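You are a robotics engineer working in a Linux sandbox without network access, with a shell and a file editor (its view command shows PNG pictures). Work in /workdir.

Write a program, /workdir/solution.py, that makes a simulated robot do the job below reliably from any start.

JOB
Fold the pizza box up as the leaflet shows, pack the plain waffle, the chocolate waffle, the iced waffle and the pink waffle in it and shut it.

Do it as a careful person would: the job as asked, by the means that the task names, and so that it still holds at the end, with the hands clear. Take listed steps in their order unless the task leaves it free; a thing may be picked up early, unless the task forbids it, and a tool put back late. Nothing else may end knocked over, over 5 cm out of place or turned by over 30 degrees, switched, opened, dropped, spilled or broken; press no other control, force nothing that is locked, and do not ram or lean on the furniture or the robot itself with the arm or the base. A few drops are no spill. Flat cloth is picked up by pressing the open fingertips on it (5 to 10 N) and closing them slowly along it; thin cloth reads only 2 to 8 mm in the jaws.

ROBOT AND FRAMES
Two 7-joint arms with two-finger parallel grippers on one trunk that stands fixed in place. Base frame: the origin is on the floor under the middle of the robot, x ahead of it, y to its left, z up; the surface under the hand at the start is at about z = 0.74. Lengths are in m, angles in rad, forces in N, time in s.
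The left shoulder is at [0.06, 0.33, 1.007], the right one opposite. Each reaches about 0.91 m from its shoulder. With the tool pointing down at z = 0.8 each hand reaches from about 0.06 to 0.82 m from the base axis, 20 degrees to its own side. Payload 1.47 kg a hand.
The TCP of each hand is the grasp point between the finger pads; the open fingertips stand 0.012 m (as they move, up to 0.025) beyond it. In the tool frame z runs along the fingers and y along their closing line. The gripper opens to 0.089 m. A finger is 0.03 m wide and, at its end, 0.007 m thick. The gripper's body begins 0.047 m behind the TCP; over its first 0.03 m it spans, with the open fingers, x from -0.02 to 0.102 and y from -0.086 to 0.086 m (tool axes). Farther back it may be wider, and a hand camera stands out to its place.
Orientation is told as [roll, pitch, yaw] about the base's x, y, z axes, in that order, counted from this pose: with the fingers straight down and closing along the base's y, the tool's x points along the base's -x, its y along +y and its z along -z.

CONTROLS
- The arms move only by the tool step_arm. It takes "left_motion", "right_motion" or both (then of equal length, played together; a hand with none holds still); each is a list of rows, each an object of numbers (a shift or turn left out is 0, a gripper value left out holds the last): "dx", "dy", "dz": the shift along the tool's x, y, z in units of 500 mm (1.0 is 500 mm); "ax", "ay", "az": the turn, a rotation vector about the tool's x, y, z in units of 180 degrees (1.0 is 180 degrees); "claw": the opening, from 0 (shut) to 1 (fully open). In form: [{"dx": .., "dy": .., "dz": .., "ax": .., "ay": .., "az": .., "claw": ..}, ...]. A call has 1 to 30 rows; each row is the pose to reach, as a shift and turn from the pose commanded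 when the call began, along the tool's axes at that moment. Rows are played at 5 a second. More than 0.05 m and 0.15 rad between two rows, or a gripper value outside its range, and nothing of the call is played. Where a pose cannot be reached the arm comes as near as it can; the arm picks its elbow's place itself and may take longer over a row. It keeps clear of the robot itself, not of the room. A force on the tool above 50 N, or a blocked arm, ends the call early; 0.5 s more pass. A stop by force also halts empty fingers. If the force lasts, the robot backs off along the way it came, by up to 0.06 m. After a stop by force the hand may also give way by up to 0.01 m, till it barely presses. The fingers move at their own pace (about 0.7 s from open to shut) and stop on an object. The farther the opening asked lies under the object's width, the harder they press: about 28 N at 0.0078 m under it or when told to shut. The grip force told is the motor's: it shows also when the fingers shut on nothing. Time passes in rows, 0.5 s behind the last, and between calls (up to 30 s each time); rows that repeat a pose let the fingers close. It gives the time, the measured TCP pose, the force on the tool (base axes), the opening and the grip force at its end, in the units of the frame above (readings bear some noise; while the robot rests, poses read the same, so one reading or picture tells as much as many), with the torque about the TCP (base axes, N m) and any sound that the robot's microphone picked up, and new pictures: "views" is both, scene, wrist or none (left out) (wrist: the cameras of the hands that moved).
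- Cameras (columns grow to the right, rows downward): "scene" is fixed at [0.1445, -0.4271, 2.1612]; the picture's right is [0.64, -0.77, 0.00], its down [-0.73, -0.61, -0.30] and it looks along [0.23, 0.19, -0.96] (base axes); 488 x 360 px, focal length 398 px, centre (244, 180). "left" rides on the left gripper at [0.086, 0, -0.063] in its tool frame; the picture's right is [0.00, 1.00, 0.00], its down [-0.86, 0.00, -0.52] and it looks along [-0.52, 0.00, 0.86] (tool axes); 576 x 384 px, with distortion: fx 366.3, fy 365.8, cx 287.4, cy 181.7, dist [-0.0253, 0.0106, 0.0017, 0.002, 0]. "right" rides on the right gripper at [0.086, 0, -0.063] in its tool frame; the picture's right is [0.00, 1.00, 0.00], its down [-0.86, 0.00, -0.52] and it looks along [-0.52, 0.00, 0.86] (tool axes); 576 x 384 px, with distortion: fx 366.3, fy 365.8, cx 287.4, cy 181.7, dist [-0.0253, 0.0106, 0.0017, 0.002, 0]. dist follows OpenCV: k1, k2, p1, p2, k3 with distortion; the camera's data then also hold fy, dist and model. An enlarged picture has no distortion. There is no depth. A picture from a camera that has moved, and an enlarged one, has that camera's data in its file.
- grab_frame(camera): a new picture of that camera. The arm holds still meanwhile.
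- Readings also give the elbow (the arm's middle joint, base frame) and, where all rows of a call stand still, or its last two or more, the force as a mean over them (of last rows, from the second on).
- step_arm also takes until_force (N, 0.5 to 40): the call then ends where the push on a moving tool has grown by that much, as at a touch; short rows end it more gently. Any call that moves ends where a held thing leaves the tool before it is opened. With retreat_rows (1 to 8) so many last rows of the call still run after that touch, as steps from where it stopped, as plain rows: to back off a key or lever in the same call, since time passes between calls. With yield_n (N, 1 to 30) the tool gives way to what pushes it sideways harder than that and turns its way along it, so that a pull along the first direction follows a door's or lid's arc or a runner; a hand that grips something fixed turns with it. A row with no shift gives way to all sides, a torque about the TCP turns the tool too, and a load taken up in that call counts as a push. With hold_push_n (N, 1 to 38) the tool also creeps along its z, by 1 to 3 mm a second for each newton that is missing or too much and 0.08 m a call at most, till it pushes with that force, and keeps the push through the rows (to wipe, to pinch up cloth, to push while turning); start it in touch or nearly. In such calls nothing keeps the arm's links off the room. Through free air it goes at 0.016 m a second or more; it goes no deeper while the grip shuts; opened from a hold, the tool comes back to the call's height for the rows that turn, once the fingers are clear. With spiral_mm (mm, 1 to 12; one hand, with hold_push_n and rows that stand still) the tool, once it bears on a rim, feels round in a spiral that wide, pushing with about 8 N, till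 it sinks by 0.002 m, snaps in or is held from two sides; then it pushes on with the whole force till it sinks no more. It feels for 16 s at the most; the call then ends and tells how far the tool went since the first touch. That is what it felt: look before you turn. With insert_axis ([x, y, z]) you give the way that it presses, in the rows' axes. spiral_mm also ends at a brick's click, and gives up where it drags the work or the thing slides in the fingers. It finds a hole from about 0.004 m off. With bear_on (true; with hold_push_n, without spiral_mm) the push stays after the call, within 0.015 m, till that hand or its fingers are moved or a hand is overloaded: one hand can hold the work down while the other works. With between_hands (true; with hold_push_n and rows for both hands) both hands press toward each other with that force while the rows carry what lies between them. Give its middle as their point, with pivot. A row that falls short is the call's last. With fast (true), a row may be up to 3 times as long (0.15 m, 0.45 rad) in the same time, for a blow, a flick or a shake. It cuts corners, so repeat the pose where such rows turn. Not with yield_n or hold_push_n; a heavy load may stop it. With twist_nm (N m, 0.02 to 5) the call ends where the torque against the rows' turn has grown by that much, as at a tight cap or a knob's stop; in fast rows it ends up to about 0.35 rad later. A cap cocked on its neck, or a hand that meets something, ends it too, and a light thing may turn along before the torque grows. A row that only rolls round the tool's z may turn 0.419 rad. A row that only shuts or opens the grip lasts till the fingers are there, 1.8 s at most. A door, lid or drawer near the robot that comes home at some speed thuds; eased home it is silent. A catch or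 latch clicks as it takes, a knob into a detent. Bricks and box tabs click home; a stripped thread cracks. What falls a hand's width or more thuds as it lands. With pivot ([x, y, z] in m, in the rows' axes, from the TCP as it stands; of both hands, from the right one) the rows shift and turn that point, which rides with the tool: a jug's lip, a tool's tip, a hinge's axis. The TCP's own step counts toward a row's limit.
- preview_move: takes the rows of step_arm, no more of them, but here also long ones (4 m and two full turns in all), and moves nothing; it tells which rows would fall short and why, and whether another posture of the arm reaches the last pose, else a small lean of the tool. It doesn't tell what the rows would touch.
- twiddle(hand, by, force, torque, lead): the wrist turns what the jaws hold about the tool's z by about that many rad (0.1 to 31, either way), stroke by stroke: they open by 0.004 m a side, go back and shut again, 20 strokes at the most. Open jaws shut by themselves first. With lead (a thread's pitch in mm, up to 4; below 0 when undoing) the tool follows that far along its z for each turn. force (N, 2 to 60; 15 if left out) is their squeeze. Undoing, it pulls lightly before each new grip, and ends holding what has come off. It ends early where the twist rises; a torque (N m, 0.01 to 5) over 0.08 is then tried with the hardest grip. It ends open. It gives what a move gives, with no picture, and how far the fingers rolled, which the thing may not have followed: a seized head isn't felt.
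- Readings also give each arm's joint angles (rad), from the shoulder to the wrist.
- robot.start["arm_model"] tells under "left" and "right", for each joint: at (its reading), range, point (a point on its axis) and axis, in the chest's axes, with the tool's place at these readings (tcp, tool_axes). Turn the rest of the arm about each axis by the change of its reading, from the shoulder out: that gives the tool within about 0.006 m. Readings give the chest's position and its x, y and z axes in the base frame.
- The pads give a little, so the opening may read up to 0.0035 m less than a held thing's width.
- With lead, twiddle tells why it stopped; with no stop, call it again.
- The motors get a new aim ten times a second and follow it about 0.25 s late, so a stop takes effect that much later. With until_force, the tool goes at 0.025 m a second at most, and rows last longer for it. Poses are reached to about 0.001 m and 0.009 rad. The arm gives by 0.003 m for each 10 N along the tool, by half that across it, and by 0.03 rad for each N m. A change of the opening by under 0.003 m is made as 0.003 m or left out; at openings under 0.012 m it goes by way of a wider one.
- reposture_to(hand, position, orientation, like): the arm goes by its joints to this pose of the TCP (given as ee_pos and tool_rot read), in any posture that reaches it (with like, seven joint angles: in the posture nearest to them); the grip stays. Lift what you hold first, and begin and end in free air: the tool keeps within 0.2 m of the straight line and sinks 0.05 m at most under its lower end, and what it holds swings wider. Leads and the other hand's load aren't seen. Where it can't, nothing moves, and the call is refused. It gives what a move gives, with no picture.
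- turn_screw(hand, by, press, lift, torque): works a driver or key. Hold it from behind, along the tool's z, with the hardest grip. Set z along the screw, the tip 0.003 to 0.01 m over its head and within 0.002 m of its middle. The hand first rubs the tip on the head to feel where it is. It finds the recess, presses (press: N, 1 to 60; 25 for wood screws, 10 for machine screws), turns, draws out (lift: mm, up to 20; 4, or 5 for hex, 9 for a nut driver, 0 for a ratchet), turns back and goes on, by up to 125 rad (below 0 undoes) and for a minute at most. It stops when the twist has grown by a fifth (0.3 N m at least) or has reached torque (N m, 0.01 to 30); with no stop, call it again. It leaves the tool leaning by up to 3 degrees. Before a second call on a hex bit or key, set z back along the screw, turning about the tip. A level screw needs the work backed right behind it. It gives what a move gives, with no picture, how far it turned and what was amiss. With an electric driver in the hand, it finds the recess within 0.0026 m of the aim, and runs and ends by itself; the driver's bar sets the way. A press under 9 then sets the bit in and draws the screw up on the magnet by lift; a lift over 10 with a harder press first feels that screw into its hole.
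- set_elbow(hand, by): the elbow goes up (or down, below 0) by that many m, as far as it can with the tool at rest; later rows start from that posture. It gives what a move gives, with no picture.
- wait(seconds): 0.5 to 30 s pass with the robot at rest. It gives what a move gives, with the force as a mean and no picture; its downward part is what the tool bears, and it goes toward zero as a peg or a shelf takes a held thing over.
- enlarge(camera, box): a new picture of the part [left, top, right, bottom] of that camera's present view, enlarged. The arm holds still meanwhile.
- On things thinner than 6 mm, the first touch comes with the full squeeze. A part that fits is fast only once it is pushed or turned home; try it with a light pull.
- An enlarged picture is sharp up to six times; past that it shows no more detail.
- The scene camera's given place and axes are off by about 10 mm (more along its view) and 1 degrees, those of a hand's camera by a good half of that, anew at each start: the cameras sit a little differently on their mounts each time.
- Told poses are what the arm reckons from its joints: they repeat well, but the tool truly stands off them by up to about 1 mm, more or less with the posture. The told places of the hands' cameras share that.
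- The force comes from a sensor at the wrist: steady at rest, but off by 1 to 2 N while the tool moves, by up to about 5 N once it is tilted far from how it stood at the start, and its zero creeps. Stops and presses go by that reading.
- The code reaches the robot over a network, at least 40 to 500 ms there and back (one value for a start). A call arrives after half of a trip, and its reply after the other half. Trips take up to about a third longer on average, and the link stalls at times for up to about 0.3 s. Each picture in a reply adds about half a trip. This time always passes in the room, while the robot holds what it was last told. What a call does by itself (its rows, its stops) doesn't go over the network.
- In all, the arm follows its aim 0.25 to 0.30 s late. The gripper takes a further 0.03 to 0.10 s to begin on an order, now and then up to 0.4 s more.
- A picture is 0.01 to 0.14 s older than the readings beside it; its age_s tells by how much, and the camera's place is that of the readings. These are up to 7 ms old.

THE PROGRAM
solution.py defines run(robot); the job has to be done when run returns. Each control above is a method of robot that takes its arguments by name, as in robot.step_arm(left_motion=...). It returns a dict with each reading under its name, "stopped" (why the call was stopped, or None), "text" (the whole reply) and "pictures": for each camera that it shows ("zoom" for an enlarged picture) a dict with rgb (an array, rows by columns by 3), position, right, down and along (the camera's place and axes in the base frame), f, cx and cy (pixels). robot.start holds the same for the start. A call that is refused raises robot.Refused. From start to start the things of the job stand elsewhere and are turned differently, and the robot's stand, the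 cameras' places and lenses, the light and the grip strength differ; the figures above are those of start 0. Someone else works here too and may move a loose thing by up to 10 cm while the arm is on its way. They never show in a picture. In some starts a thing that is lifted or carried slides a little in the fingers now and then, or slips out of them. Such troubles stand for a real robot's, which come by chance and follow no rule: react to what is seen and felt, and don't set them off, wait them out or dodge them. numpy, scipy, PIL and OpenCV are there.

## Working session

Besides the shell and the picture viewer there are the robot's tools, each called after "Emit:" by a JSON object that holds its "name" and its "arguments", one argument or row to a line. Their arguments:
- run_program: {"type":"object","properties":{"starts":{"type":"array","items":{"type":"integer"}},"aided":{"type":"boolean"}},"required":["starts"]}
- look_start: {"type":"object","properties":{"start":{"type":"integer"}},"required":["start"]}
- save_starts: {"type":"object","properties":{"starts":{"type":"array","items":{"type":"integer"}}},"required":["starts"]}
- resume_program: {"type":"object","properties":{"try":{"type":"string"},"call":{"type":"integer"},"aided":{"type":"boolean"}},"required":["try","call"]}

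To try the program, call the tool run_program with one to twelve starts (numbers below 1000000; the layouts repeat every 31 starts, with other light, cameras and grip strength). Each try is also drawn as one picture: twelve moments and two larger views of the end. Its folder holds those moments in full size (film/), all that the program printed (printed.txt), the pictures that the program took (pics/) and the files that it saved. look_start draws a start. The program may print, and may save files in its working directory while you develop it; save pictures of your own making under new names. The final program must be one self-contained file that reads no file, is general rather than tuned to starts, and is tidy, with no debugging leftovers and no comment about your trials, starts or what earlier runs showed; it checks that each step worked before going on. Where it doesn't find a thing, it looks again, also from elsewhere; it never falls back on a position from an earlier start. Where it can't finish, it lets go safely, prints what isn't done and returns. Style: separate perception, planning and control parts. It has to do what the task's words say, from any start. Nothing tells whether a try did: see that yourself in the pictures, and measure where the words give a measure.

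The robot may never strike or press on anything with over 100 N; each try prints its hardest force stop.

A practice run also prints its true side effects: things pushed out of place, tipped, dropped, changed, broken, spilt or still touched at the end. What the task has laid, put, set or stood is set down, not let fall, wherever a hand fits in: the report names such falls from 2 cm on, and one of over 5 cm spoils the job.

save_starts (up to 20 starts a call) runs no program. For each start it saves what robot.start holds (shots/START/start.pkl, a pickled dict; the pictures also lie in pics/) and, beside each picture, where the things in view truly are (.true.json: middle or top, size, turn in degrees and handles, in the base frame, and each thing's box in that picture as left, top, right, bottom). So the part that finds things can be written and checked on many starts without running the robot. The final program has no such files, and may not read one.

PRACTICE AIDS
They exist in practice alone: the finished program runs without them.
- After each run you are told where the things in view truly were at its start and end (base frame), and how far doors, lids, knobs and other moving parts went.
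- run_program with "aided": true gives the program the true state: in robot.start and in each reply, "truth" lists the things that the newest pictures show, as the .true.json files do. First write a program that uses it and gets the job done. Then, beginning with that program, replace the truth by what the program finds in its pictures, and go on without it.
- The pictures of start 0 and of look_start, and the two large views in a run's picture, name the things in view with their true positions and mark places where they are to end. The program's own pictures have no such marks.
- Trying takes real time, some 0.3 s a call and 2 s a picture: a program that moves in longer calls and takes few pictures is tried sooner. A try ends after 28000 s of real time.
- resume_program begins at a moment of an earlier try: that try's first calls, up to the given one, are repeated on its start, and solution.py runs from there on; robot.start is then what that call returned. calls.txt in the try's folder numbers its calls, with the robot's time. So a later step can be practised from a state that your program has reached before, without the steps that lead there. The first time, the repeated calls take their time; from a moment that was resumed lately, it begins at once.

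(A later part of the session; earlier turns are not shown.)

```bash
cd /workdir; cat src/c_perception.py
```

```text
# ====================================================================== perception

@dataclass
class Calibration:
    """What is known of a camera: its mounting error (a shift and a turn in its own axes), and how it shows the wood."""
    mount: np.ndarray = field(default_factory=lambda: np.zeros(6))
    wood_colour: np.ndarray = field(default_factory=lambda: vec(164, 84, 62))


class View:
    """A picture and its camera."""
    # Against the table's wood, as logarithms: green over red, blue over green, brightness.
    TINTS = {"wood": (0, 0, 0), "plain": (0.24, -0.58, 0.03), "chocolate": (0.2, -0.03, -0.84), "iced": (0.57, 0.12, 0.67),
             "pink": (0.12, 0.23, 0.35), "board": (0.52, 0.14, -0.23), "card": (0.4, -0.22, 0.41), "finger": (0.55, 0.2, -1.2)}

    def __init__(self, camera, picture, calibration):
        self.camera, self.calibration = camera, calibration
        self.rgb = np.asarray(picture["rgb"], np.float32)
        self.told_place = np.array(picture["position"]) * 1000
        self.told_axes = Rotation.from_matrix(np.column_stack([picture[key] for key in ("right", "down", "along")])).as_matrix()
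        self.focal = vec(picture["f"], picture.get("fy", picture["f"]))
        self.centre = vec(picture["cx"], picture["cy"]) - 0.5
        self.lens = picture.get("dist", np.zeros(5))
        red, green, blue = np.moveaxis(cv2.GaussianBlur(self.rgb, (0, 0), 0.8) + 1, 2, 0)
        self.wood = (green < 0.62 * red) & (green > 0.25 * red) & (blue > 0.55 * green) & (blue < green) & (red > 40)
        self.card = (green > 0.63 * red) & (green < 0.93 * red) & (blue > 0.42 * green) & (blue < 0.76 * green) & (red > 55)
        self.dark = np.maximum(red, green) < 55
        if self.wood.mean() > 0.15:
            calibration.wood_colour = np.median(self.rgb[self.wood], axis=0)
        self.wood_colour = calibration.wood_colour

    def levelled(self, tilt):
        """The same picture, taken as if the world were turned so that what has that tilt lay level."""
        view = copy(self)
        view.told_place, view.told_axes = tilt.inner(self.told_place), tilt.turn.T @ self.told_axes
        return view

    def project(self, points, mount=None):
        """The pixels of points in the robot's frame; far outside the picture for those out of sight."""
        mount = self.calibration.mount if mount is None else mount
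        seen = ((points - self.told_place) @ self.told_axes - mount[:3]) @ turn_by(mount[3:])
        depth = np.maximum(seen[..., 2], 1.0)
        x, y = np.clip(seen[..., 0] / depth, -3, 3), np.clip(seen[..., 1] / depth, -3, 3)
        k1, k2, p1, p2, k3 = self.lens
        square = np.minimum(x * x + y * y, 1.5)
        radial = 1 + square * (k1 + square * (k2 + square * k3))
        bent = np.stack([x * radial + 2 * p1 * x * y + p2 * (square + 2 * x * x),
                         y * radial + 2 * p2 * x * y + p1 * (square + 2 * y * y)], axis=-1)
        return bent * self.focal + self.centre

    def inside(self, pixels, margin=0):
        size = vec(*self.rgb.shape[1::-1])
        return np.all((pixels >= margin) & (pixels <= size - 1 - margin), axis=-1)

    @staticmethod
    def sample(image, pixels):
        """The image's values at an array of pixels (rows, columns, 2); zero outside."""
        return cv2.remap(image.astype(np.float32), pixels.astype(np.float32), None, cv2.INTER_LINEAR)

    def silhouette(self, polygons):
        mask = np.zeros(self.rgb.shape[:2], np.uint8)
        for polygon in polygons:
            cv2.fillPoly(mask, [np.round(self.project(polygon) * 16).astype(np.int32)], 1, shift=4)
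        return mask

    def cardness(self):
        """A mix of the colours that is zero on the wood and on grey, and grows with the share of card."""
        weights = np.cross(self.wood_colour, np.ones(3))
        return self.rgb @ (weights / weights[1]).astype(np.float32)

    def nearest_tint(self, colours, names):
        """For each colour, the number of the name whose tint is most like it."""
        red, green, blue = np.moveaxis(np.log((colours + 8) / (self.wood_colour + 8)), -1, 0)
        tint = np.stack([green - red, blue - green, (red + green + blue) / 3], axis=-1)
        return np.argmin([np.linalg.norm((tint - self.TINTS[name]) * (1, 1, 0.35), axis=-1) for name in names], axis=0)

    def tints(self, grid, height):
        """For each known tint, the cells of a level plane that show it."""
        pixels = self.project(grid.points(height))
        colours = cv2.GaussianBlur(self.sample(cv2.GaussianBlur(self.rgb, (0, 0), 1), pixels), (0, 0), 3 / grid.cell)
        nearest = self.nearest_tint(colours, self.TINTS)
        return {name: (nearest == i) & self.inside(pixels) for i, name in enumerate(self.TINTS)}

    def relief(self, grid, height):
        """The fine light and shade on a level plane, scaled to its own contrast."""
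        def blurred(image, width):
            return cv2.GaussianBlur(image, (0, 0), width / grid.cell)

        level = np.log(self.sample(self.rgb.mean(axis=2), self.project(grid.points(height))) + 8)
        detail = blurred(level, 1) - blurred(level, 5)
        return detail / np.sqrt(blurred(detail ** 2, 5) + 0.03 ** 2)


@dataclass(frozen=True)
class Grid:
    """Square cells on a level plane: rows along x, columns along y."""
    x: float
    y: float
    rows: int
    columns: int
    cell: float

    @classmethod
    def around(cls, point, reach, cell):
        count = int(2 * reach / cell) + 1
        return cls(point[0] - reach, point[1] - reach, count, count, cell)

    def points(self, height=0.0):
        rows, columns = np.mgrid[:self.rows, :self.columns]
        return np.dstack([self.x + rows * self.cell, self.y + columns * self.cell, np.full(rows.shape, TABLE_Z + height)])

    def index(self, points):
        return (points[..., :2] - (self.x, self.y)) / self.cell

    def lookup(self, image, points):
        rows, columns = np.moveaxis(np.round(self.index(points)).astype(int), -1, 0)
        return image[np.clip(rows, 0, self.rows - 1), np.clip(columns, 0, self.columns - 1)]

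    def mask(self, polygons):
        mask = np.zeros((self.rows, self.columns), np.uint8)
        for polygon in polygons:
            cv2.fillPoly(mask, [np.round(self.index(polygon)[:, ::-1] * 16).astype(np.int32)], 1, shift=4)
        return mask


TABLE_GRID = Grid(100.0, -950.0, 276, 426, 4.0)


def best_match(grid, layers, pattern, reach, turns, within=np.inf):
    """The frame in which the stamps `pattern(grid, frame)` agree best with the layers, and the share that agrees.

    With `within`, only frames that near to the grid's middle count.
    """
    stamp_grid = Grid.around(ZERO, round(reach / grid.cell) * grid.cell, grid.cell)
    cells = grid.points()
    allowed = np.linalg.norm(cells - cells.mean(axis=(0, 1)), axis=2) <= within
    best = (-np.inf, None)
    for turn in turns:
        stamps = np.array(pattern(stamp_grid, Frame(0, 0, turn)), np.float32)
        score = sum(cv2.filter2D(layer.astype(np.float32), -1, stamp, borderType=cv2.BORDER_CONSTANT) for layer, stamp in zip(layers, stamps))
        score = np.where(allowed, score / stamps.clip(0).sum(), -np.inf)
        place = np.unravel_index(np.argmax(score), score.shape)
        if score[place] > best[0]:
            best = (score[place], Frame(*cells[place][:2], turn))
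    return best[1], best[0]


def search_box(views, folds, turn):
    """Roughly where the box is, from the patch that it covers on the table, if it is turned by about `turn`."""
    evidence = np.zeros((TABLE_GRID.rows, TABLE_GRID.columns), np.float32)
    for view in views:
        pixels = view.project(TABLE_GRID.points())
        evidence += view.sample(view.card, pixels) - view.sample(view.wood, pixels)
    polygons = faces(folds)

    def pattern(grid, frame):
        mask = grid.mask([frame.outer(polygon) for polygon in polygons])
        return [1.7 * mask - 0.7 * ndimage.binary_dilation(mask, iterations=10)]

    return best_match(TABLE_GRID, [np.clip(evidence, -1, 1)], pattern, 460, turn + np.arange(-48, 49, 4))[0]


class Rim:
    """Points of the box's outline in one view, and where the picture shows them."""
    SAMPLES = {name: along_outline(panel.outline, 5.0) for name, panel in PANELS.items()}

    def __init__(self, view, frame, folds, search):
        self.view = view
        placed = placements(folds)
        mask = view.silhouette([frame.outer(polygon) for polygon in faces(folds)])
        found = [self._outer_points(name, frame, placed[name], mask, side) for name in PANELS for side in (1, -1)]
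        self.names, self.flat, pixels, self.normals = (np.concatenate(part) for part in zip(*found))
        self.expected = self.names
        shift, clear = self._edges(pixels, search) if len(pixels) else (np.zeros(0), np.zeros(0, bool))
        self.targets = (pixels + self.normals * shift[:, None])[clear]
        self.names, self.flat, self.normals = self.names[clear], self.flat[clear], self.normals[clear]

    def _outer_points(self, name, frame, placement, mask, side):
        def shown(flat):
            return self.view.project(frame.outer(flat @ placement[0].T + placement[1]))

        points, directions = self.SAMPLES[name]
        under, over = at_height(points, 0), at_height(points, CARD)
        tangents = shown(at_height(points + directions, CARD)) - shown(over)
        normals = side * tangents[:, ::-1] * (1, -1) / (np.linalg.norm(tangents, axis=1, keepdims=True) + 1e-9)
        flat = np.where((((shown(over) - shown(under)) * normals).sum(axis=1) > 0)[:, None], over, under)
        pixels = shown(flat)
        covered = self.view.sample(mask, pixels[:, None] + normals[:, None] * vec(-3, 1.8, 5)[:, None])
        keep = (covered[:, 0] > 0.9) & (covered[:, 1] < 0.4) & (covered[:, 2] < 0.1) & self.view.inside(pixels, 8)
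        return np.full(keep.sum(), name, object), flat[keep], pixels[keep], normals[keep]

    def _edges(self, pixels, search):
        """How far along each normal the card ends, and whether that edge is clear to see."""
        view, gap = self.view, 6
        offsets = np.arange(-search - gap / 2, search + gap / 2 + 0.1, 0.5)
        path = pixels[:, None] + self.normals[:, None] * offsets[:, None]
        level = view.sample(view.cardness(), path)
        card = view.sample(view.card, path)
        backdrop = view.sample(~view.card & ~view.dark, path)
        inner, outer = level[:, :-2 * gap], level[:, 2 * gap:]
        clear = (card[:, :-2 * gap] > 0.5) & (backdrop[:, 2 * gap:] > 0.5) & (inner > 1.8 * outer)
        slope = level[:, gap - 2:-gap - 2] - level[:, gap + 2:2 - gap]
        best = np.argmax(slope * clear * (1 - 0.3 * np.abs(offsets[gap:-gap]) / search), axis=1)
        rows = np.arange(len(pixels))
        window = level[rows[:, None], best[:, None] + np.arange(2 * gap + 1)]
        share = np.clip((window - window[:, -1:]) / np.maximum(window[:, :1] - window[:, -1:], 1e-3), 0, 1)
        return offsets[best] + 0.5 * (share.sum(axis=1) - 0.5), clear[rows, best]

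    def misses(self, frame, placed, mount):
        points = np.empty_like(self.flat)
        for name in set(self.names):
            own = self.names == name
            points[own] = self.flat[own] @ placed[name][0].T + placed[name][1]
        return ((self.view.project(frame.outer(points), mount) - self.targets) * self.normals).sum(axis=1)


@dataclass(frozen=True)
class Sighting:
    """Where the box stands, how it is folded, and how well that fits the pictures."""
    frame: Frame
    folds: dict
    agreement: float = 0.0


def fit_box(views, frame, folds, loose=(), cameras=(), searches=(14, 7, 3, 2)):
    """Fits the box's outline to the views: its frame, the `loose` creases and the mounts of `cameras`."""
    calibrations, expected = {view.camera: view.calibration for view in views}, dict(folds)
    spread = np.r_[50, 50, 10, np.full(len(loose), 8.0), np.tile(vec(6, 6, 8, 0.7, 0.7, 0.7), len(cameras))]
    prior = np.r_[frame.x, frame.y, frame.turn, [expected.get(name, 0.0) for name in loose], np.zeros(6 * len(cameras))]
    values = np.r_[prior[:3 + len(loose)], np.ravel([calibrations[camera].mount for camera in cameras])]

    def unpack(values):
        mounts = dict(zip(cameras, values[3 + len(loose):].reshape(-1, 6)))
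        return Frame(*values[:3]), {**expected, **dict(zip(loose, values[3:]))}, mounts

    def misses(values):
        frame, folds, mounts = unpack(values)
        placed = placements(folds)
        return np.concatenate([rim.misses(frame, placed, mounts.get(rim.view.camera)) for rim in rims])

    for search in searches:
        frame, folds, _ = unpack(values)
        rims = [Rim(view, frame, folds, search) for view in views]
        for _ in range(4):
            miss = misses(values)
            slopes = np.column_stack([(misses(values + step) - miss) * 1e3 for step in np.diag(spread * 1e-3)])
            weights = 0.25 / (1 + (miss / (0.25 * search)) ** 2) ** 2
            normal = slopes.T @ (slopes * weights[:, None]) + np.eye(len(values))
            values = values - spread * np.linalg.solve(normal, slopes.T @ (weights * miss) + (values - prior) / spread)
        for camera, mount in unpack(values)[2].items():
            calibrations[camera].mount = mount
    agreement = (np.abs(misses(values)) < 1.2).sum() / max(150, sum(len(rim.expected) for rim in rims))
    return Sighting(*unpack(values)[:2], agreement)


def likeliest(views, sightings):
    """Of several sightings, the one whose outline takes in the most card and the least else; the earlier, if in doubt."""
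    worth = {"card": 1.0, "plain": 1.0, "chocolate": 0.0, "finger": 0.0, "board": -0.3, "iced": -0.5, "pink": -0.5, "wood": -1.0}
    weights = [vec(*worth.values())[view.nearest_tint(cv2.GaussianBlur(view.rgb, (0, 0), 1), worth)] * ~view.dark for view in views]

    def score(seen):
        polygons = [seen.frame.outer(polygon) for polygon in faces(seen.folds)]
        return sum((view.silhouette(polygons) * weight).sum() for view, weight in zip(views, weights))

    return sightings[int(np.argmax([score(seen) - 3 * rank for rank, seen in enumerate(sightings)]))]


def rib_stamp(grid, frame):
    """The light and shade of a waffle's top."""
    places = frame.inner(grid.points())[..., :2]
    on_top = np.all(np.abs(places) < vec(WAFFLE_WIDTH, WAFFLE_LENGTH) / 2 - 1, axis=2)
    return -np.cos(2 * np.pi * places / POCKET_PITCH).sum(axis=2) * on_top


def waffle_masks(name, grid, frame):
    """The cells of a waffle's coated part, of its bare end and of a ring around it."""
    whole, end, around = (grid.mask([frame.outer(rectangle(*size))]).astype(float) for size in (
        (WAFFLE_WIDTH, WAFFLE_LENGTH), (WAFFLE_WIDTH, 18, 30), (WAFFLE_WIDTH + 24, WAFFLE_LENGTH + 24)))
    bare = whole * end * (name != "plain")
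    return whole - bare, bare, around - whole


def coat(name, tints):
    """The cells that may show that waffle's coat; chocolate in the shade looks grey."""
    return tints[name] | (tints["board"] | tints["finger"]) & (name == "chocolate")


@dataclass(frozen=True)
class Waffle:
    """Where a waffle lies, how high its underside is over the table, how it is tilted from there, and the view that showed it."""
    frame: Frame
    floor: float
    tilt: Tilt = LEVEL
    view: View = None


def in_sight(view, points, box):
    """Which points lie in the picture, and not behind a wall of the box."""
    def in_box(points):
        return np.abs(box.inner(points)[..., :2] + (0, 3)).max(axis=-1) < 100

    at_rim = points + (view.told_place - points) * (TABLE_Z + WALL + 2 - points[..., 2:]).clip(0) / (view.told_place[2] - points[..., 2:])
    return view.inside(view.project(points)) & (in_box(at_rim) == in_box(points))


def on_ribs(view, frame, height, turns):
    """The frame nearby that lies best on the ribs."""
    grid = Grid.around(frame.origin, 62, 1.0)
    return best_match(grid, [view.relief(grid, height)], lambda grid, frame: [rib_stamp(grid, frame)], 48, frame.turn + turns, within=7)[0]


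def on_pockets(view, frame, height, box):
    """Shifts the frame by whole pockets to where it has one at every place, and no gap for a row.

    Also gives how clearly those show, the share of them that is in sight, and the colour of the middle rows.
    """
    def means(values):
        return values.reshape(5, 8, 9, 8, -1).mean(axis=(1, 3))

    def fit(window):
        weakest_row, weakest_column = crosswise[window].mean(axis=0).min(), clearness[window].mean(axis=1).min()
        return clearness[window].mean() + weakest_row + 0.25 * weakest_column

    phases = np.moveaxis(np.mgrid[-20:20, -36:36] + 0.5, 0, 2) / 8
    points = frame.outer(phases * POCKET_PITCH @ np.eye(2, 3) + UP * height)
    colours = view.sample(cv2.GaussianBlur(view.rgb, (0, 0), 0.8), view.project(points))
    depths = means(-np.log(colours.mean(axis=2, keepdims=True) + 8) * np.cos(2 * np.pi * phases))
    shown = means(in_sight(view, points, box))
    ribs = np.where(shown > 0.7, np.clip(depths / 0.06, 0, 1), 0.6)
    crosswise, clearness = ribs[..., 0], ribs.min(axis=2)
    best = max((np.s_[u:u + 3, v:v + 5] for u in range(3) for v in range(5)), key=fit)
    shift = vec(best[0].start - 1, best[1].start - 2) * POCKET_PITCH
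    colour = means(colours)[best][:, 1:4].mean(axis=(0, 1))
    return frame.place(Frame(*shift, 0)), clearness[best].mean(), shown[best].mean(), colour


def match_waffle(view, name, near, reach, box, height):
    """Where within `reach` of `near` the view is most like that waffle's top: how much so, the frame, and whether wood surrounds it."""
    def pattern(grid, frame):
        coated, bare, ring = waffle_masks(name, grid, frame)
        return [coated, -bare - 0.6 * ring, bare, -coated - bare, rib_stamp(grid, frame)]

    grid = Grid.around(near, reach + 60, 2.0)
    shown = in_sight(view, grid.points(height), box)
    tints = {key: cells & shown for key, cells in view.tints(grid, height - 3).items()}
    ground = (tints["wood"] | tints["card"] | tints["board"]) & ~coat(name, tints)
    layers = [coat(name, tints), tints[name], tints["plain"], ground, view.relief(grid, height) * shown]
    frame, likeness = best_match(grid, layers, pattern, 66, range(0, 180 if name == "plain" else 360, 5))
    ring = waffle_masks(name, grid, frame)[2] > 0
    return likeness, frame, tints["wood"][ring].sum() > tints["board"][ring].sum()


def find_waffle(view, name, near, reach, box, floor=None):
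    """The waffle, if the view shows all of it lying level, with its colour and its pockets, within `reach` of `near`."""
    _, frame, on_table = match_waffle(view, name, near, reach, box, WAFFLE_HEIGHT + (CARD if floor is None else floor))
    if floor is None:
        floor = CARD if np.abs(box.inner(frame.origin)).max() < HALF_WIDTH else 0.0 if on_table else BOARD_HEIGHT
    height = floor + WAFFLE_HEIGHT
    frame, clearness, share, colour = on_pockets(view, on_ribs(view, frame, height, np.arange(-6, 6.1, 2)), height, box)
    if clearness < 0.38 or share < 0.85 or WAFFLES[view.nearest_tint(colour, WAFFLES)] != name:
        return None
    return Waffle(on_ribs(view, frame, height, np.arange(-2, 2.1, 1)), floor, view=view)


def find_leaning(views, name, near):
    """The waffle close to `near`, however it leans: on the plane where the views agree best on its ribs and its colour."""
    @cache
    def pattern(grid, frame):
        return [grid.mask([frame.outer(rectangle(WAFFLE_WIDTH, WAFFLE_LENGTH))]), 3 * rib_stamp(grid, frame)]

    def layers(view, grid, height):
        tints = view.tints(grid, height)
        return np.array([coat(name, tints) + 0.5 * (name != "plain") * tints["plain"], view.relief(grid, height)])

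    def trial(middle, slope, turns, reach):
        tilt, grid, height = Tilt(middle, turn_by((*slope, 0))), Grid.around(middle, reach + 48, 2.0), middle[2] - TABLE_Z
        levelled = [view.levelled(tilt) for view in views]
        weights = [max(unit(view.told_place - middle)[2] - 0.3, 0) for view in levelled]
        merged = sum(weight * layers(view, grid, height) for view, weight in zip(levelled, weights)) / (sum(weights) + 0.1)
        frame, likeness = best_match(grid, merged, pattern, 48, turns, within=reach)
        return likeness, tilt.outer(frame.outer(UP * height)), slope, frame.turn

    def best(middle, heights, slopes, turns, reach):
        return max((trial(middle + UP * height, slope, turns, reach) for height in heights for slope in slopes), key=lambda found: found[0])

    steps = np.array(list(itertools.product(range(-3, 4), repeat=2)))
    sizes = np.linalg.norm(steps, axis=1)
    _, top, slope, turn = best(vec(*near[:2], TABLE_Z), (22, 34, 46, 58), 15 * steps[sizes < 3.7], range(0, 180, 6), 36)
    likeness, top, slope, turn = best(top, range(-9, 10, 3), slope + 5 * steps[sizes < 2.3], turn + np.arange(-6, 7, 2), 8)
    if likeness < 0.75:
        return None
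    return Waffle(Frame(*top[:2], turn), top[2] - TABLE_Z - WAFFLE_HEIGHT, Tilt(top, turn_by((*slope, 0))))


def drift(waffle, view):
    """How far along its length the waffle has gone between the view that it was found in and this one."""
    def strip(view, reach):
        u, v = np.mgrid[-18:19, -reach:reach + 1]
        pixels = view.project(waffle.frame.outer(np.dstack([u, v, np.full(u.shape, waffle.floor + WAFFLE_HEIGHT)])))
        level = np.log(view.sample(cv2.GaussianBlur(view.rgb, (0, 0), 1.5), pixels) + 8)
        grey = level.mean(axis=2)
        return np.dstack([grey - cv2.GaussianBlur(grey, (0, 0), 8), 1.5 * (level - grey[..., None])]), view.inside(pixels).all(axis=0)

    def likeness(shift):
        part = slice(shift + 40, shift + 141)
        both = shown_before & shown_now[part]
        if both.sum() < 35:
            return -1.0
        a, b = (values - values.mean(axis=(0, 1)) for values in (before[:, both], now[:, part][:, both]))
        return (a * b).sum() / (np.linalg.norm(a) * np.linalg.norm(b) + 1e-9)

    (before, shown_before), (now, shown_now) = strip(waffle.view, 50), strip(view.levelled(waffle.tilt), 90)
    return max(sorted(range(-40, 41), key=abs), key=likeness)


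class Room:
    """The table and what else stands on it, as signed distances on TABLE_GRID."""

    def __init__(self, views, box):
        grid = TABLE_GRID
        ahead = grid.points()[..., 0]
        wood, top = np.zeros((2, *ahead.shape), bool)
        for view in views:
            shown = (view.sample(view.wood, view.project(grid.points())) > 0.5) & ~view.tints(grid, 0)["board"]
            shown = ndimage.binary_opening(shown, iterations=2)
            may_be_table_front = (view.told_place[0] < ahead) & (ahead < 470)
            wood, top = wood | shown, top | shown & ~may_be_table_front
        blank = ndimage.binary_dilation(grid.mask([box.frame.outer(polygon) for polygon in faces(box.folds)]), iterations=2)
        parts, _ = ndimage.label(wood | blank)
        wood &= parts == grid.lookup(parts, box.frame.origin)
        cells = grid.points()[wood & top][:, :2].astype(np.float32)
        table = grid.mask([cv2.convexHull(cells)[:, 0]]) > 0
        self.right_end = float(cells[:, 1].min())
        self.within_table = -self._distance(table)
        self.board, self.board_match = self.search_board(views, grid)
        self.place_board(self.board)
        patches, _ = ndimage.label(ndimage.binary_opening(
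            table & ~wood & ~blank & (self.from_board > 22) & (ahead > cells[:, 0].min() + 150), iterations=4))
        tall = (patches > 0) & (np.bincount(patches.ravel())[patches] > (120 / grid.cell) ** 2)
        self.from_stand = self._distance(np.maximum.accumulate(tall, axis=0))

    @staticmethod
    def search_board(views, grid):
        """The waffles' board: a dark grey rectangle with wood around it."""
        tints = [view.tints(grid, BOARD_HEIGHT) for view in views]
        grey, wood = (np.clip(sum(tint[name].astype(int) - tint[other] for tint in tints), 0, 1)
                      for name, other in (("board", "wood"), ("wood", "board")))

        def pattern(grid, frame):
            inner, whole, around = (grid.mask([frame.outer(rectangle(BOARD_WIDTH + more, BOARD_LENGTH + more))]).astype(float)
                                    for more in (-40, 0, 40))
            return [2 * whole - inner - around, around - 2 * whole]

        return best_match(grid, [grey, wood], pattern, 192, range(0, 180, 4))

    def place_board(self, frame):
        self.board = frame
        self.from_board = self._distance(TABLE_GRID.mask([frame.outer(rectangle(BOARD_WIDTH, BOARD_LENGTH))]) > 0)

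    def clearance(self, points):
        """How far each point stays from the board with its waffles, from the leaning stand and from the table's right end."""
        height = points[..., 2] - TABLE_Z
        return np.minimum.reduce([np.maximum(TABLE_GRID.lookup(self.from_board, points), height - 30) - 8,
                                  TABLE_GRID.lookup(self.from_stand, points) + 0.45 * height - 15, points[..., 1] - self.right_end - 15])

    @staticmethod
    def _distance(mask):
        if not mask.any():
            return np.full(mask.shape, 1000.0)
        return (ndimage.distance_transform_edt(~mask) - ndimage.distance_transform_edt(mask)) * TABLE_GRID.cell
```

```bash
cd /workdir; sed -n 1,330p src/d_planning.py
```

```text
# ======================================================================== planning

SHOULDER = {"left": vec(60, 330, 1007), "right": vec(60, -330, 1007)}
EASY_SPAN = {"left": 445, "right": 275}
BRACING_REACH = 730.0
TIP, TIP_HALF_WIDTH, TIP_HALF_THICKNESS = 25.3, 15.5, 6.3
TIP_MIDDLE = vec(0, 0, TIP)
EYE = vec(86, 0, -63)
EYE_AXES = np.column_stack([V, unit([-0.856, 0, -0.517]), unit([-0.517, 0, 0.856])])


def hand_parts(gap):
    """The hand as boxes in tool axes: (lowest corner, highest corner)."""
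    half, tip = gap / 2, fingertip(gap)
    parts = [((-14, -52 - 0.39 * gap, -70), (14, 52 + 0.39 * gap, tip - 60)),
             ((-38, -52, -160), (38, 52, -47)), ((-57, -16, -120), (-33, 16, -80)),
             ((76, -18, -97), (111, 18, -64)), ((38, -10, -125), (90, 10, -90)), ((-48, -48, -300), (48, 48, -160))]
    for thickness, start, end in ((6.3, 8, 0), (13, 46, 8), (36, 60, 46)):
        parts += [((-15.5, half, tip - start), (15.5, half + thickness, tip - end)),
                  ((-15.5, -half - thickness, tip - start), (15.5, -half, tip - end))]
    return np.array(parts, float)


def hand_points(way, spacing):
    """Points all over the hand."""
    clouds = [np.stack(np.meshgrid(*[np.linspace(a, b, int(np.ceil((b - a) / spacing)) + 1) for a, b in zip(low, high)]), -1).reshape(-1, 3)
              for low, high in hand_parts(way.gap)]
    return np.concatenate(clouds) @ way.axes.T + way.tcp


def wrist_span(hand, tcp, along):
    """How far the wrist is from the shoulder."""
    flange = tcp - 247 * along - SHOULDER[hand]
    axial = (flange * along).sum(axis=-1)
    radial = np.sqrt(np.maximum((flange ** 2).sum(axis=-1) - axial ** 2, 0))
    return np.hypot(axial, radial - 76)


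def spare_reach(hand, tcp, along, least=215.0):
    """By how much the wrist stays within the span that the arm can give it, and out of the other arm's way."""
    span = wrist_span(hand, tcp, along)
    across = np.linalg.norm((tcp - 247 * along - SHOULDER[OTHER[hand]])[..., :2], axis=-1)
    return np.minimum.reduce([640 - span, span - least, across - 310])


def viewing(eye, target, top, gap=0.0):
    """The way that has the hand's camera at `eye`, looking at `target` with `top` upward in the picture."""
    along = unit(target - eye)
    down = unit(along * (top @ along) - top)
    return Way(eye, np.column_stack([np.cross(down, along), down, along]) @ EYE_AXES.T, EYE, gap)


def watching(hand, target, top, height=380.0, aside=ZERO, gap=0.0):
    """The hand's camera above `target`, or as nearly above it as the arm is at ease."""
    outward = unit((target - SHOULDER[hand]) * (1, 1, 0))
    ways = [viewing(target + aside + UP * height + outward * shift, target, top, gap) for shift in sorted(range(-480, 240, 30), key=abs)]
    return max(ways, key=lambda way: min(spare_reach(hand, way.tcp, way.axes[:, 2], EASY_SPAN[hand]), 25))


def resting(hand):
    return watching(hand, vec(500, SIDE[hand] * 440, TABLE_Z), U, 450)


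def lean_and_roll(hand, way):
    """The tool's lean as a rotation vector in the upright tool's axes, and how far its camera is turned from pointing away from the shoulder."""
    across = np.cross(-UP, way.axes[:, 2])
    sine = np.linalg.norm(across)
    lean = across / max(sine, 1e-9) * np.degrees(np.arctan2(sine, -way.axes[2, 2]))
    upright = turn_by(-lean) @ way.axes
    return lean @ upright, wrap(angle_of(upright[:, 0]) - angle_of(way.tcp - SHOULDER[hand]))


def raised(way, height):
    return way.about(ZERO).lifted(max(0.0, TABLE_Z + height - way.tcp[2]))


def within_reach(hand, way):
    """The way, drawn in toward the shoulder if the arm would be stretched."""
    excess = max(0.0, wrist_span(hand, way.tcp, way.axes[:, 2]) - 622)
    return way.shifted(-1.15 * excess * unit((way.tcp - SHOULDER[hand]) * (1, 1, 0)))


def route(hand, here, goal, height):
    """Up to `height` over the table, across and down, with the wrist rolling the way that its stops allow."""
    start, end = raised(here, height), raised(goal, height)
    (first_lean, first_roll), (last_lean, last_roll) = lean_and_roll(hand, start), lean_and_roll(hand, end)
    count = int(max(abs(last_roll - first_roll) / 40, np.linalg.norm(last_lean - first_lean) / 15, np.linalg.norm(end.point - start.point) / 130)) + 1
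    ways = [start]
    for share in np.arange(1, count + 1) / count:
        way = start.toward(end, share)
        camera_side = vec(*heading(angle_of(way.point - SHOULDER[hand]) + first_roll + (last_roll - first_roll) * share), 0)
        ways.append(way.but(axes=tool_axes(-UP, camera_side) @ turn_by(first_lean + (last_lean - first_lean) * share)))
    return [within_reach(hand, way) for way in ways] + [goal]


@dataclass(frozen=True)
class Stroke:
    """Ways for one or both hands, played in rows of `step` mm, with that share of the force in the pinning hand.

    At its end the finger may tell by feel where a cut edge is, may have to bear that edge, or the jaws may have to hold the card.
    """
    ways: dict
    step: float
    pinning: float = 1.0
    feels_edge: bool = False
    bears_edge: bool = False
    feels_card: bool = False


@dataclass(frozen=True)
class Step:
    """One fold: `worker` plays the strokes while the other hand pins the box down with `grip`.

    A stretched arm can't brace hard, so a grip is best kept within `grip_reach` of its shoulder.
    The result is checked from over the box at `seen_from` along v; without that, the strokes have checked it by feel.
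    A step that latches is done only when so many `clicks` have been heard; one that `settles` may be done though broken off.
    One that `snags` may only look done, and has failed if it has shoved the box along.
    """
    name: str
    worker: str
    grip: Way
    strokes: list
    result: dict
    seen_from: float = 0.0
    grip_reach: float = np.inf
    clicks: int = 0
    settles: bool = False
    snags: bool = False


def pin(hand, u, v, press, lean):
    """The fingertip pressed into the card, with the hand leaning to its own side and so out of the way."""
    toward = V * SIDE[hand]
    if lean > 36:
        return Way(vec(u, v, 0), leaning(lean, toward, -toward), vec(-TIP_HALF_WIDTH, 0, TIP), force=UP * press)
    return Way(vec(u, v, 0), leaning(lean, toward, U), vec(0, -SIDE[hand] * TIP_HALF_THICKNESS, TIP), force=UP * press)


class Hinged:
    """Ways for the narrow side of the right hand's shut fingers at a panel that is hinged on the table."""
    YIELD_MOMENT = 330.0

    def __init__(self, crease, outward, width, camera_side, dodge=0):
        self.crease, self.outward, self.width = vec(*crease, 0), outward, width
        self.axes = turn_by(U * dodge) @ leaning(1, outward, camera_side)
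        self.tip = vec(-(outward @ camera_side) * TIP_HALF_WIDTH, TIP_HALF_THICKNESS * (dodge > 0), TIP)

    def way(self, out, height, outward_force=0.0, upward_force=0.0):
        return Way(self.crease + self.outward * out + UP * height, self.axes, self.tip,
                   force=self.outward * outward_force + UP * upward_force)

    def arc(self, angle, radius, aside, edgewise=0.0, bending=0.0):
        along, across = heading(angle), heading(angle - 90)
        return self.way(*(radius * along + aside * across + (0, CARD / 2)), *(edgewise * along + bending * across))

    def meet(self, press):
        """Firmly down on the table beside the cut edge, so as not to ride up over it, and hard against that edge."""
        edge = self.width
        return [self.way(edge + 6, 0), self.way(edge + 6, 0, 0, 6), self.way(edge, 0, 3, 6),
                self.way(edge, 0, press / 2, 6), self.way(edge, 0, press, 4)]

    def lift(self, press, top):
        """Takes the edge up by friction, far enough for the finger to get under it afterwards."""
        bending = self.YIELD_MOMENT / self.width
        return [self.arc(angle, self.width, 1.2, press, bending * min(angle / 18, 1)) for angle in (4, 10, 18, 27, 36, top)]

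    def leave(self):
        return self.way(self.width + 6, self.width * 0.71)

    def on_face(self, angle, load):
        radius = self.width * np.interp(angle, (90, 120), (0.68, 0.88))
        return self.arc(angle, radius, CARD / 2, 0, load * np.interp(angle, (135, 140, 146, 155), (200, 400, 800, 1100)) / radius)

    def sweep(self, top):
        """From under the edge over to `top`, well past where the crease is to come to rest."""
        ways = [self.way(self.width - 2, 3)]
        for angle in (30, 45, 60, 75):
            cos, sin = heading(angle)
            ways.append(self.way(self.width * cos + 1.5 * sin, self.width * (sin - 0.3), 0.8 * self.YIELD_MOMENT / self.width))
        return ways + [self.on_face(angle, 1) for angle in (90, 105, 120, 135, 140, 146, 155, top) if 90 <= angle <= top]

    def retreat(self, top):
        return [self.on_face(angle, 0) for angle in (140, 120, 105, 90) if angle < top] + [self.way(self.width + 6, 30)]


def right_stroke(ways, step, **options):
    return Stroke({"right": ways}, step, **options)


def tipping_up(panel, press, top=45, by_feel=False):
    """The strokes that leave a flat panel's edge standing off the table."""
    return [right_stroke([panel.way(panel.width + 6, 70), panel.way(panel.width + 6, 5)], 30),
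            right_stroke(panel.meet(press), 4, feels_edge=True),
            right_stroke(panel.lift(press, top), 3, bears_edge=by_feel),
            right_stroke([panel.leave()], 5)]


def raise_panel(name, grip, lifted, swept, press, top, rest):
    """Tips a panel up and sweeps it over to `top`, from where it springs back to `rest`."""
    strokes = tipping_up(lifted, press) + [right_stroke([swept.way(swept.width + 6, 3)], 30), right_stroke(swept.sweep(top), 6),
                                           right_stroke(swept.retreat(top) + [swept.way(swept.width + 6, 70)], 14)]
    return Step(name, "right", grip, strokes, {name: rest}, grip.point[1], BRACING_REACH if lifted.outward[0] < 0 else np.inf)


SIGN = {"near": -1, "far": 1}


def side_step(which, lean):
    s = SIGN[which]
    step = raise_panel(which + " side", pin("left", 0, 50, 28, lean), Hinged((s * HALF_WIDTH, 24), s * U, WALL, U),
                       Hinged((s * HALF_WIDTH, -40), s * U, WALL, U, 8), 20, 163, 88)
    return replace(step, result={**step.result, which + " front ear": -41, which + " back ear": -41})


def wing_step(which, lean):
    s = SIGN[which]
    return raise_panel(which + " wing", pin("left", min(s * 25, 0), -220, 27, lean), Hinged((s * LID_HALF_WIDTH, -250), s * U, WING, U),
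                       Hinged((s * LID_HALF_WIDTH, -300), s * U, WING, U, 8), 21, 172, 98)


def lid_edge_step(lean):
    """Tips the flap up just enough for a finger to get under the lid; it is folded later, with the wings."""
    flap = Hinged((0, FLAP_CREASE), -V, FLAP, -V)
    strokes = tipping_up(flap, 20, 42, by_feel=True) + [right_stroke([flap.way(FLAP + 6, 70)], 30)]
    return Step("lid's edge", "right", pin("left", 0, -220, 25, lean), strokes, {"flap": 18}, None)


def ear_step(which, end, lean):
    """Swings an ear in round its upright crease, and then sets the side that it hangs on upright again.

    While a front ear passes its tab slot, the finger rubs upward and toward the crease, so that the ear can't dip into it.
    """
    s, t = SIGN[which], 1 if end == "front" else -1
    worker = "left" if t > 0 else "right"
    grip = pin("right", 0, -70, 22, 28) if t > 0 else pin("left", 0, 15, 22, 26)
    axes = leaning(lean, unit([-1, t, 0]), U)
    finger = np.array([(x, y, z) for x in (-15.5, 15.5) for y, z in ((-8, 0), (8, 0), (-8, -30), (8, -30))]) @ axes.T

    def pushing(angle, clear=0):
        cos, sin = heading(angle)
        along, normal = vec(-s * sin, t * cos, 0), vec(s * cos, t * sin, 0)
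        weights = np.exp(-(finger @ normal) / 4)
        radius = np.interp(angle, (60, 75, 90, 105, 126, 147), (50, 41, 27, 17, 30, 38)) if t > 0 else 38
        height = np.interp(angle, (45, 105, 147), (16, 28, 24)) if t > 0 else 22
        contact = vec(s * 103, t * EAR_CREASE, height) + radius * along + (CARD / 2 + clear) * normal
        return Way(contact - weights @ finger / weights.sum() * (1, 1, 0), axes, TIP_MIDDLE)

    def stroke(ways, step):
        return Stroke({worker: ways}, step)

    start = pushing(-45, 14)
    back = [pushing(angle) for angle in (141, 114, 87, 60)]
    strokes = [stroke([start.lifted(50), start], 30), stroke([pushing(angle) for angle in (*range(-45, 91, 15), 105, 126, 147, 168, 168)], 8),
               stroke(back + [back[-1].lifted(50)], 15)]
    if t > 0:
        nudge = Way(vec(s * (HALF_WIDTH - 3 + TIP_HALF_WIDTH), 70, 31), axes, TIP_MIDDLE)
        beside = nudge.shifted(s * U * 28)
        strokes += [stroke([beside.lifted(40), beside], 30), stroke([nudge, nudge], 6), stroke([beside, beside.lifted(40)], 30)]
    return Step(f"{which} {end} ear", worker, grip, strokes, {f"{which} {end} ear": 90}, 30 if t > 0 else 15, snags=True)


def front_point(wall, top, inner, radius, aside):
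    """(v, z) of a point on the inner wall, `radius` from its crease, for those three crease angles."""
    angle = wall + top + inner
    return vec(HALF_LENGTH, CARD / 2) + WALL * heading(wall) + WALL_TOP * heading(wall + top) + radius * heading(angle) + aside * heading(angle - 90)


def front_step():
    """Stands the front wall up, rolls its inner wall over the ears and presses the tabs into their slots."""
    grip = pin("right", 0, -70, 31, 36)

    def finger(place, edge, force=(0, 0), lean=1):
        return Way(vec(0, *place), leaning(lean, V, -V), vec(edge * TIP_HALF_WIDTH, 0, TIP), force=vec(0, *force))

    def stroke(ways, step, **options):
        return Stroke({"left": ways}, step, **options)

    def lifting(angle):
        top = min(angle / 2, 14 - max(angle - 28, 0) * 0.15)
        return finger(front_point(0, top, angle - top, INNER_WALL, 1.2), 1, 18 * heading(angle) + 6.6 * min(angle / 30, 1) * heading(angle - 90))

    def under(wall, top, inner):
        place = front_point(wall, top, inner, INNER_WALL, 1.5) - 10 * heading(max(wall + top + inner, 72))
        return finger(place, 1, (2.5, -1.5), 20)

    def on(wall, top, inner, radius, press, lean, edge, direction):
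        return finger(front_point(wall, top, inner, radius, 1.5), edge, press * heading(direction), lean)

    def on_top(height, press=0):
        return finger((101, height), 0, (0, press), 0)

    edge = INNER_CREASE + INNER_WALL
    return Step("front wall", "left", grip, [
        stroke([finger((edge + 6, 70), 1), finger((edge + 6, 5), 1)], 30),
        stroke([finger((edge + 6, 0), 1), finger((edge + 6, 0), 1, (0, 6)), finger((edge, 0), 1, (3, 6)),
                finger((edge, 0), 1, (9, 6)), finger((edge, 0), 1, (18, 4))], 4, feels_edge=True),
        stroke([lifting(angle) for angle in (4, 10, 18, 28, 38, 48, 57)], 3),
        stroke([finger((edge, 36), 1), finger((edge + 6, 20), 1, lean=8), finger((edge + 6, 7), 1, lean=8)], 8),
        stroke([finger((edge - 4, 7), 1, lean=8), under(4, 4, 26), under(8, 5, 31), under(18, 7, 36), under(30, 7, 38)], 5),
        stroke([on(48, 8, 38, 36, 2.5, 25, 1, 10), on(70, 8, 38, 36, 2.5, 25, 1, 20), on(91, 9, 38, 36, 3.5, 25, 1, 30)], 7),
        stroke([on(91, 14, 49, 5.5, 14, 25, -1, 64), on(91, 20, 44, 5.5, 22, 25, -1, 65)], 3),
        stroke([on(91, 35, 36, 5.5, 20, 25, -1, 72), on(91, 50, 34, 5.5, 16, 22, -1, 85),
                on(91, 70, 33, 6, 14, 18, -1, 90), on(91, 88, 33, 7, 13, 14, -1, 90)], 2),
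        stroke([on(91, 95, 40, 13, 11, 8, -1, 100), on(91, 98, 50, 22, 9, 2, -1, 118), on(91, 98, 58, 32, 6, -3, -1, 135),
                finger((80, 5), -1, (-6, 1), -5)], 3),
        stroke([finger((v, 5.5), -1, (-press, -0.25 * press), -5)
                for v, press in ((82, 12), (84, 17), (88, 21), (93, 22), (97, 22))], 1.2, pinning=0.78),
        stroke([finger((95, 5.5), -1, lean=-5), finger((90, 15), -1, lean=0), finger((90, 60), -1, lean=0), on_top(60)], 10),
        stroke([on_top(51.5), on_top(51.5, 32)], 3),
        stroke([on_top(52), on_top(75)], 10)], {"front wall": 90, "wall top": 90, "inner wall": 90}, -70, clicks=2)


def lid_point(wall, lid, radius, aside):
    """A point on the lid's middle line, `radius` from its crease, for those two crease angles."""
    place = vec(-HALF_LENGTH, CARD / 2) + WALL * heading(180 - wall) + radius * heading(180 - wall - lid) + aside * heading(270 - wall - lid)
    return vec(0, *place)


def on_flap(wall, lid, gap=0.0, back=0.0, pull=0.0, lean=None):
    """The jaws round the flap, which serves as the lid's handle."""
    axes = leaning(-20 + 0.68 * (wall + lid) if lean is None else lean, V, U)
    return Way(lid_point(wall, lid, LID_LENGTH, 0), axes, vec(0, 0, 34 + back), gap, vec(0, *(-pull * heading(180 - wall - lid))))


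def back_wall_step(lean):
    """Takes the lid by its edge and stands the back wall up. Then lays the lid down for the wings, folding the flap on the way."""
    def level(wall, lid, **options):
        return on_flap(wall, lid, lean=np.interp(wall + lid, (0, 97), (-lean, 38)), **options)

    def scooping(out, height):
```

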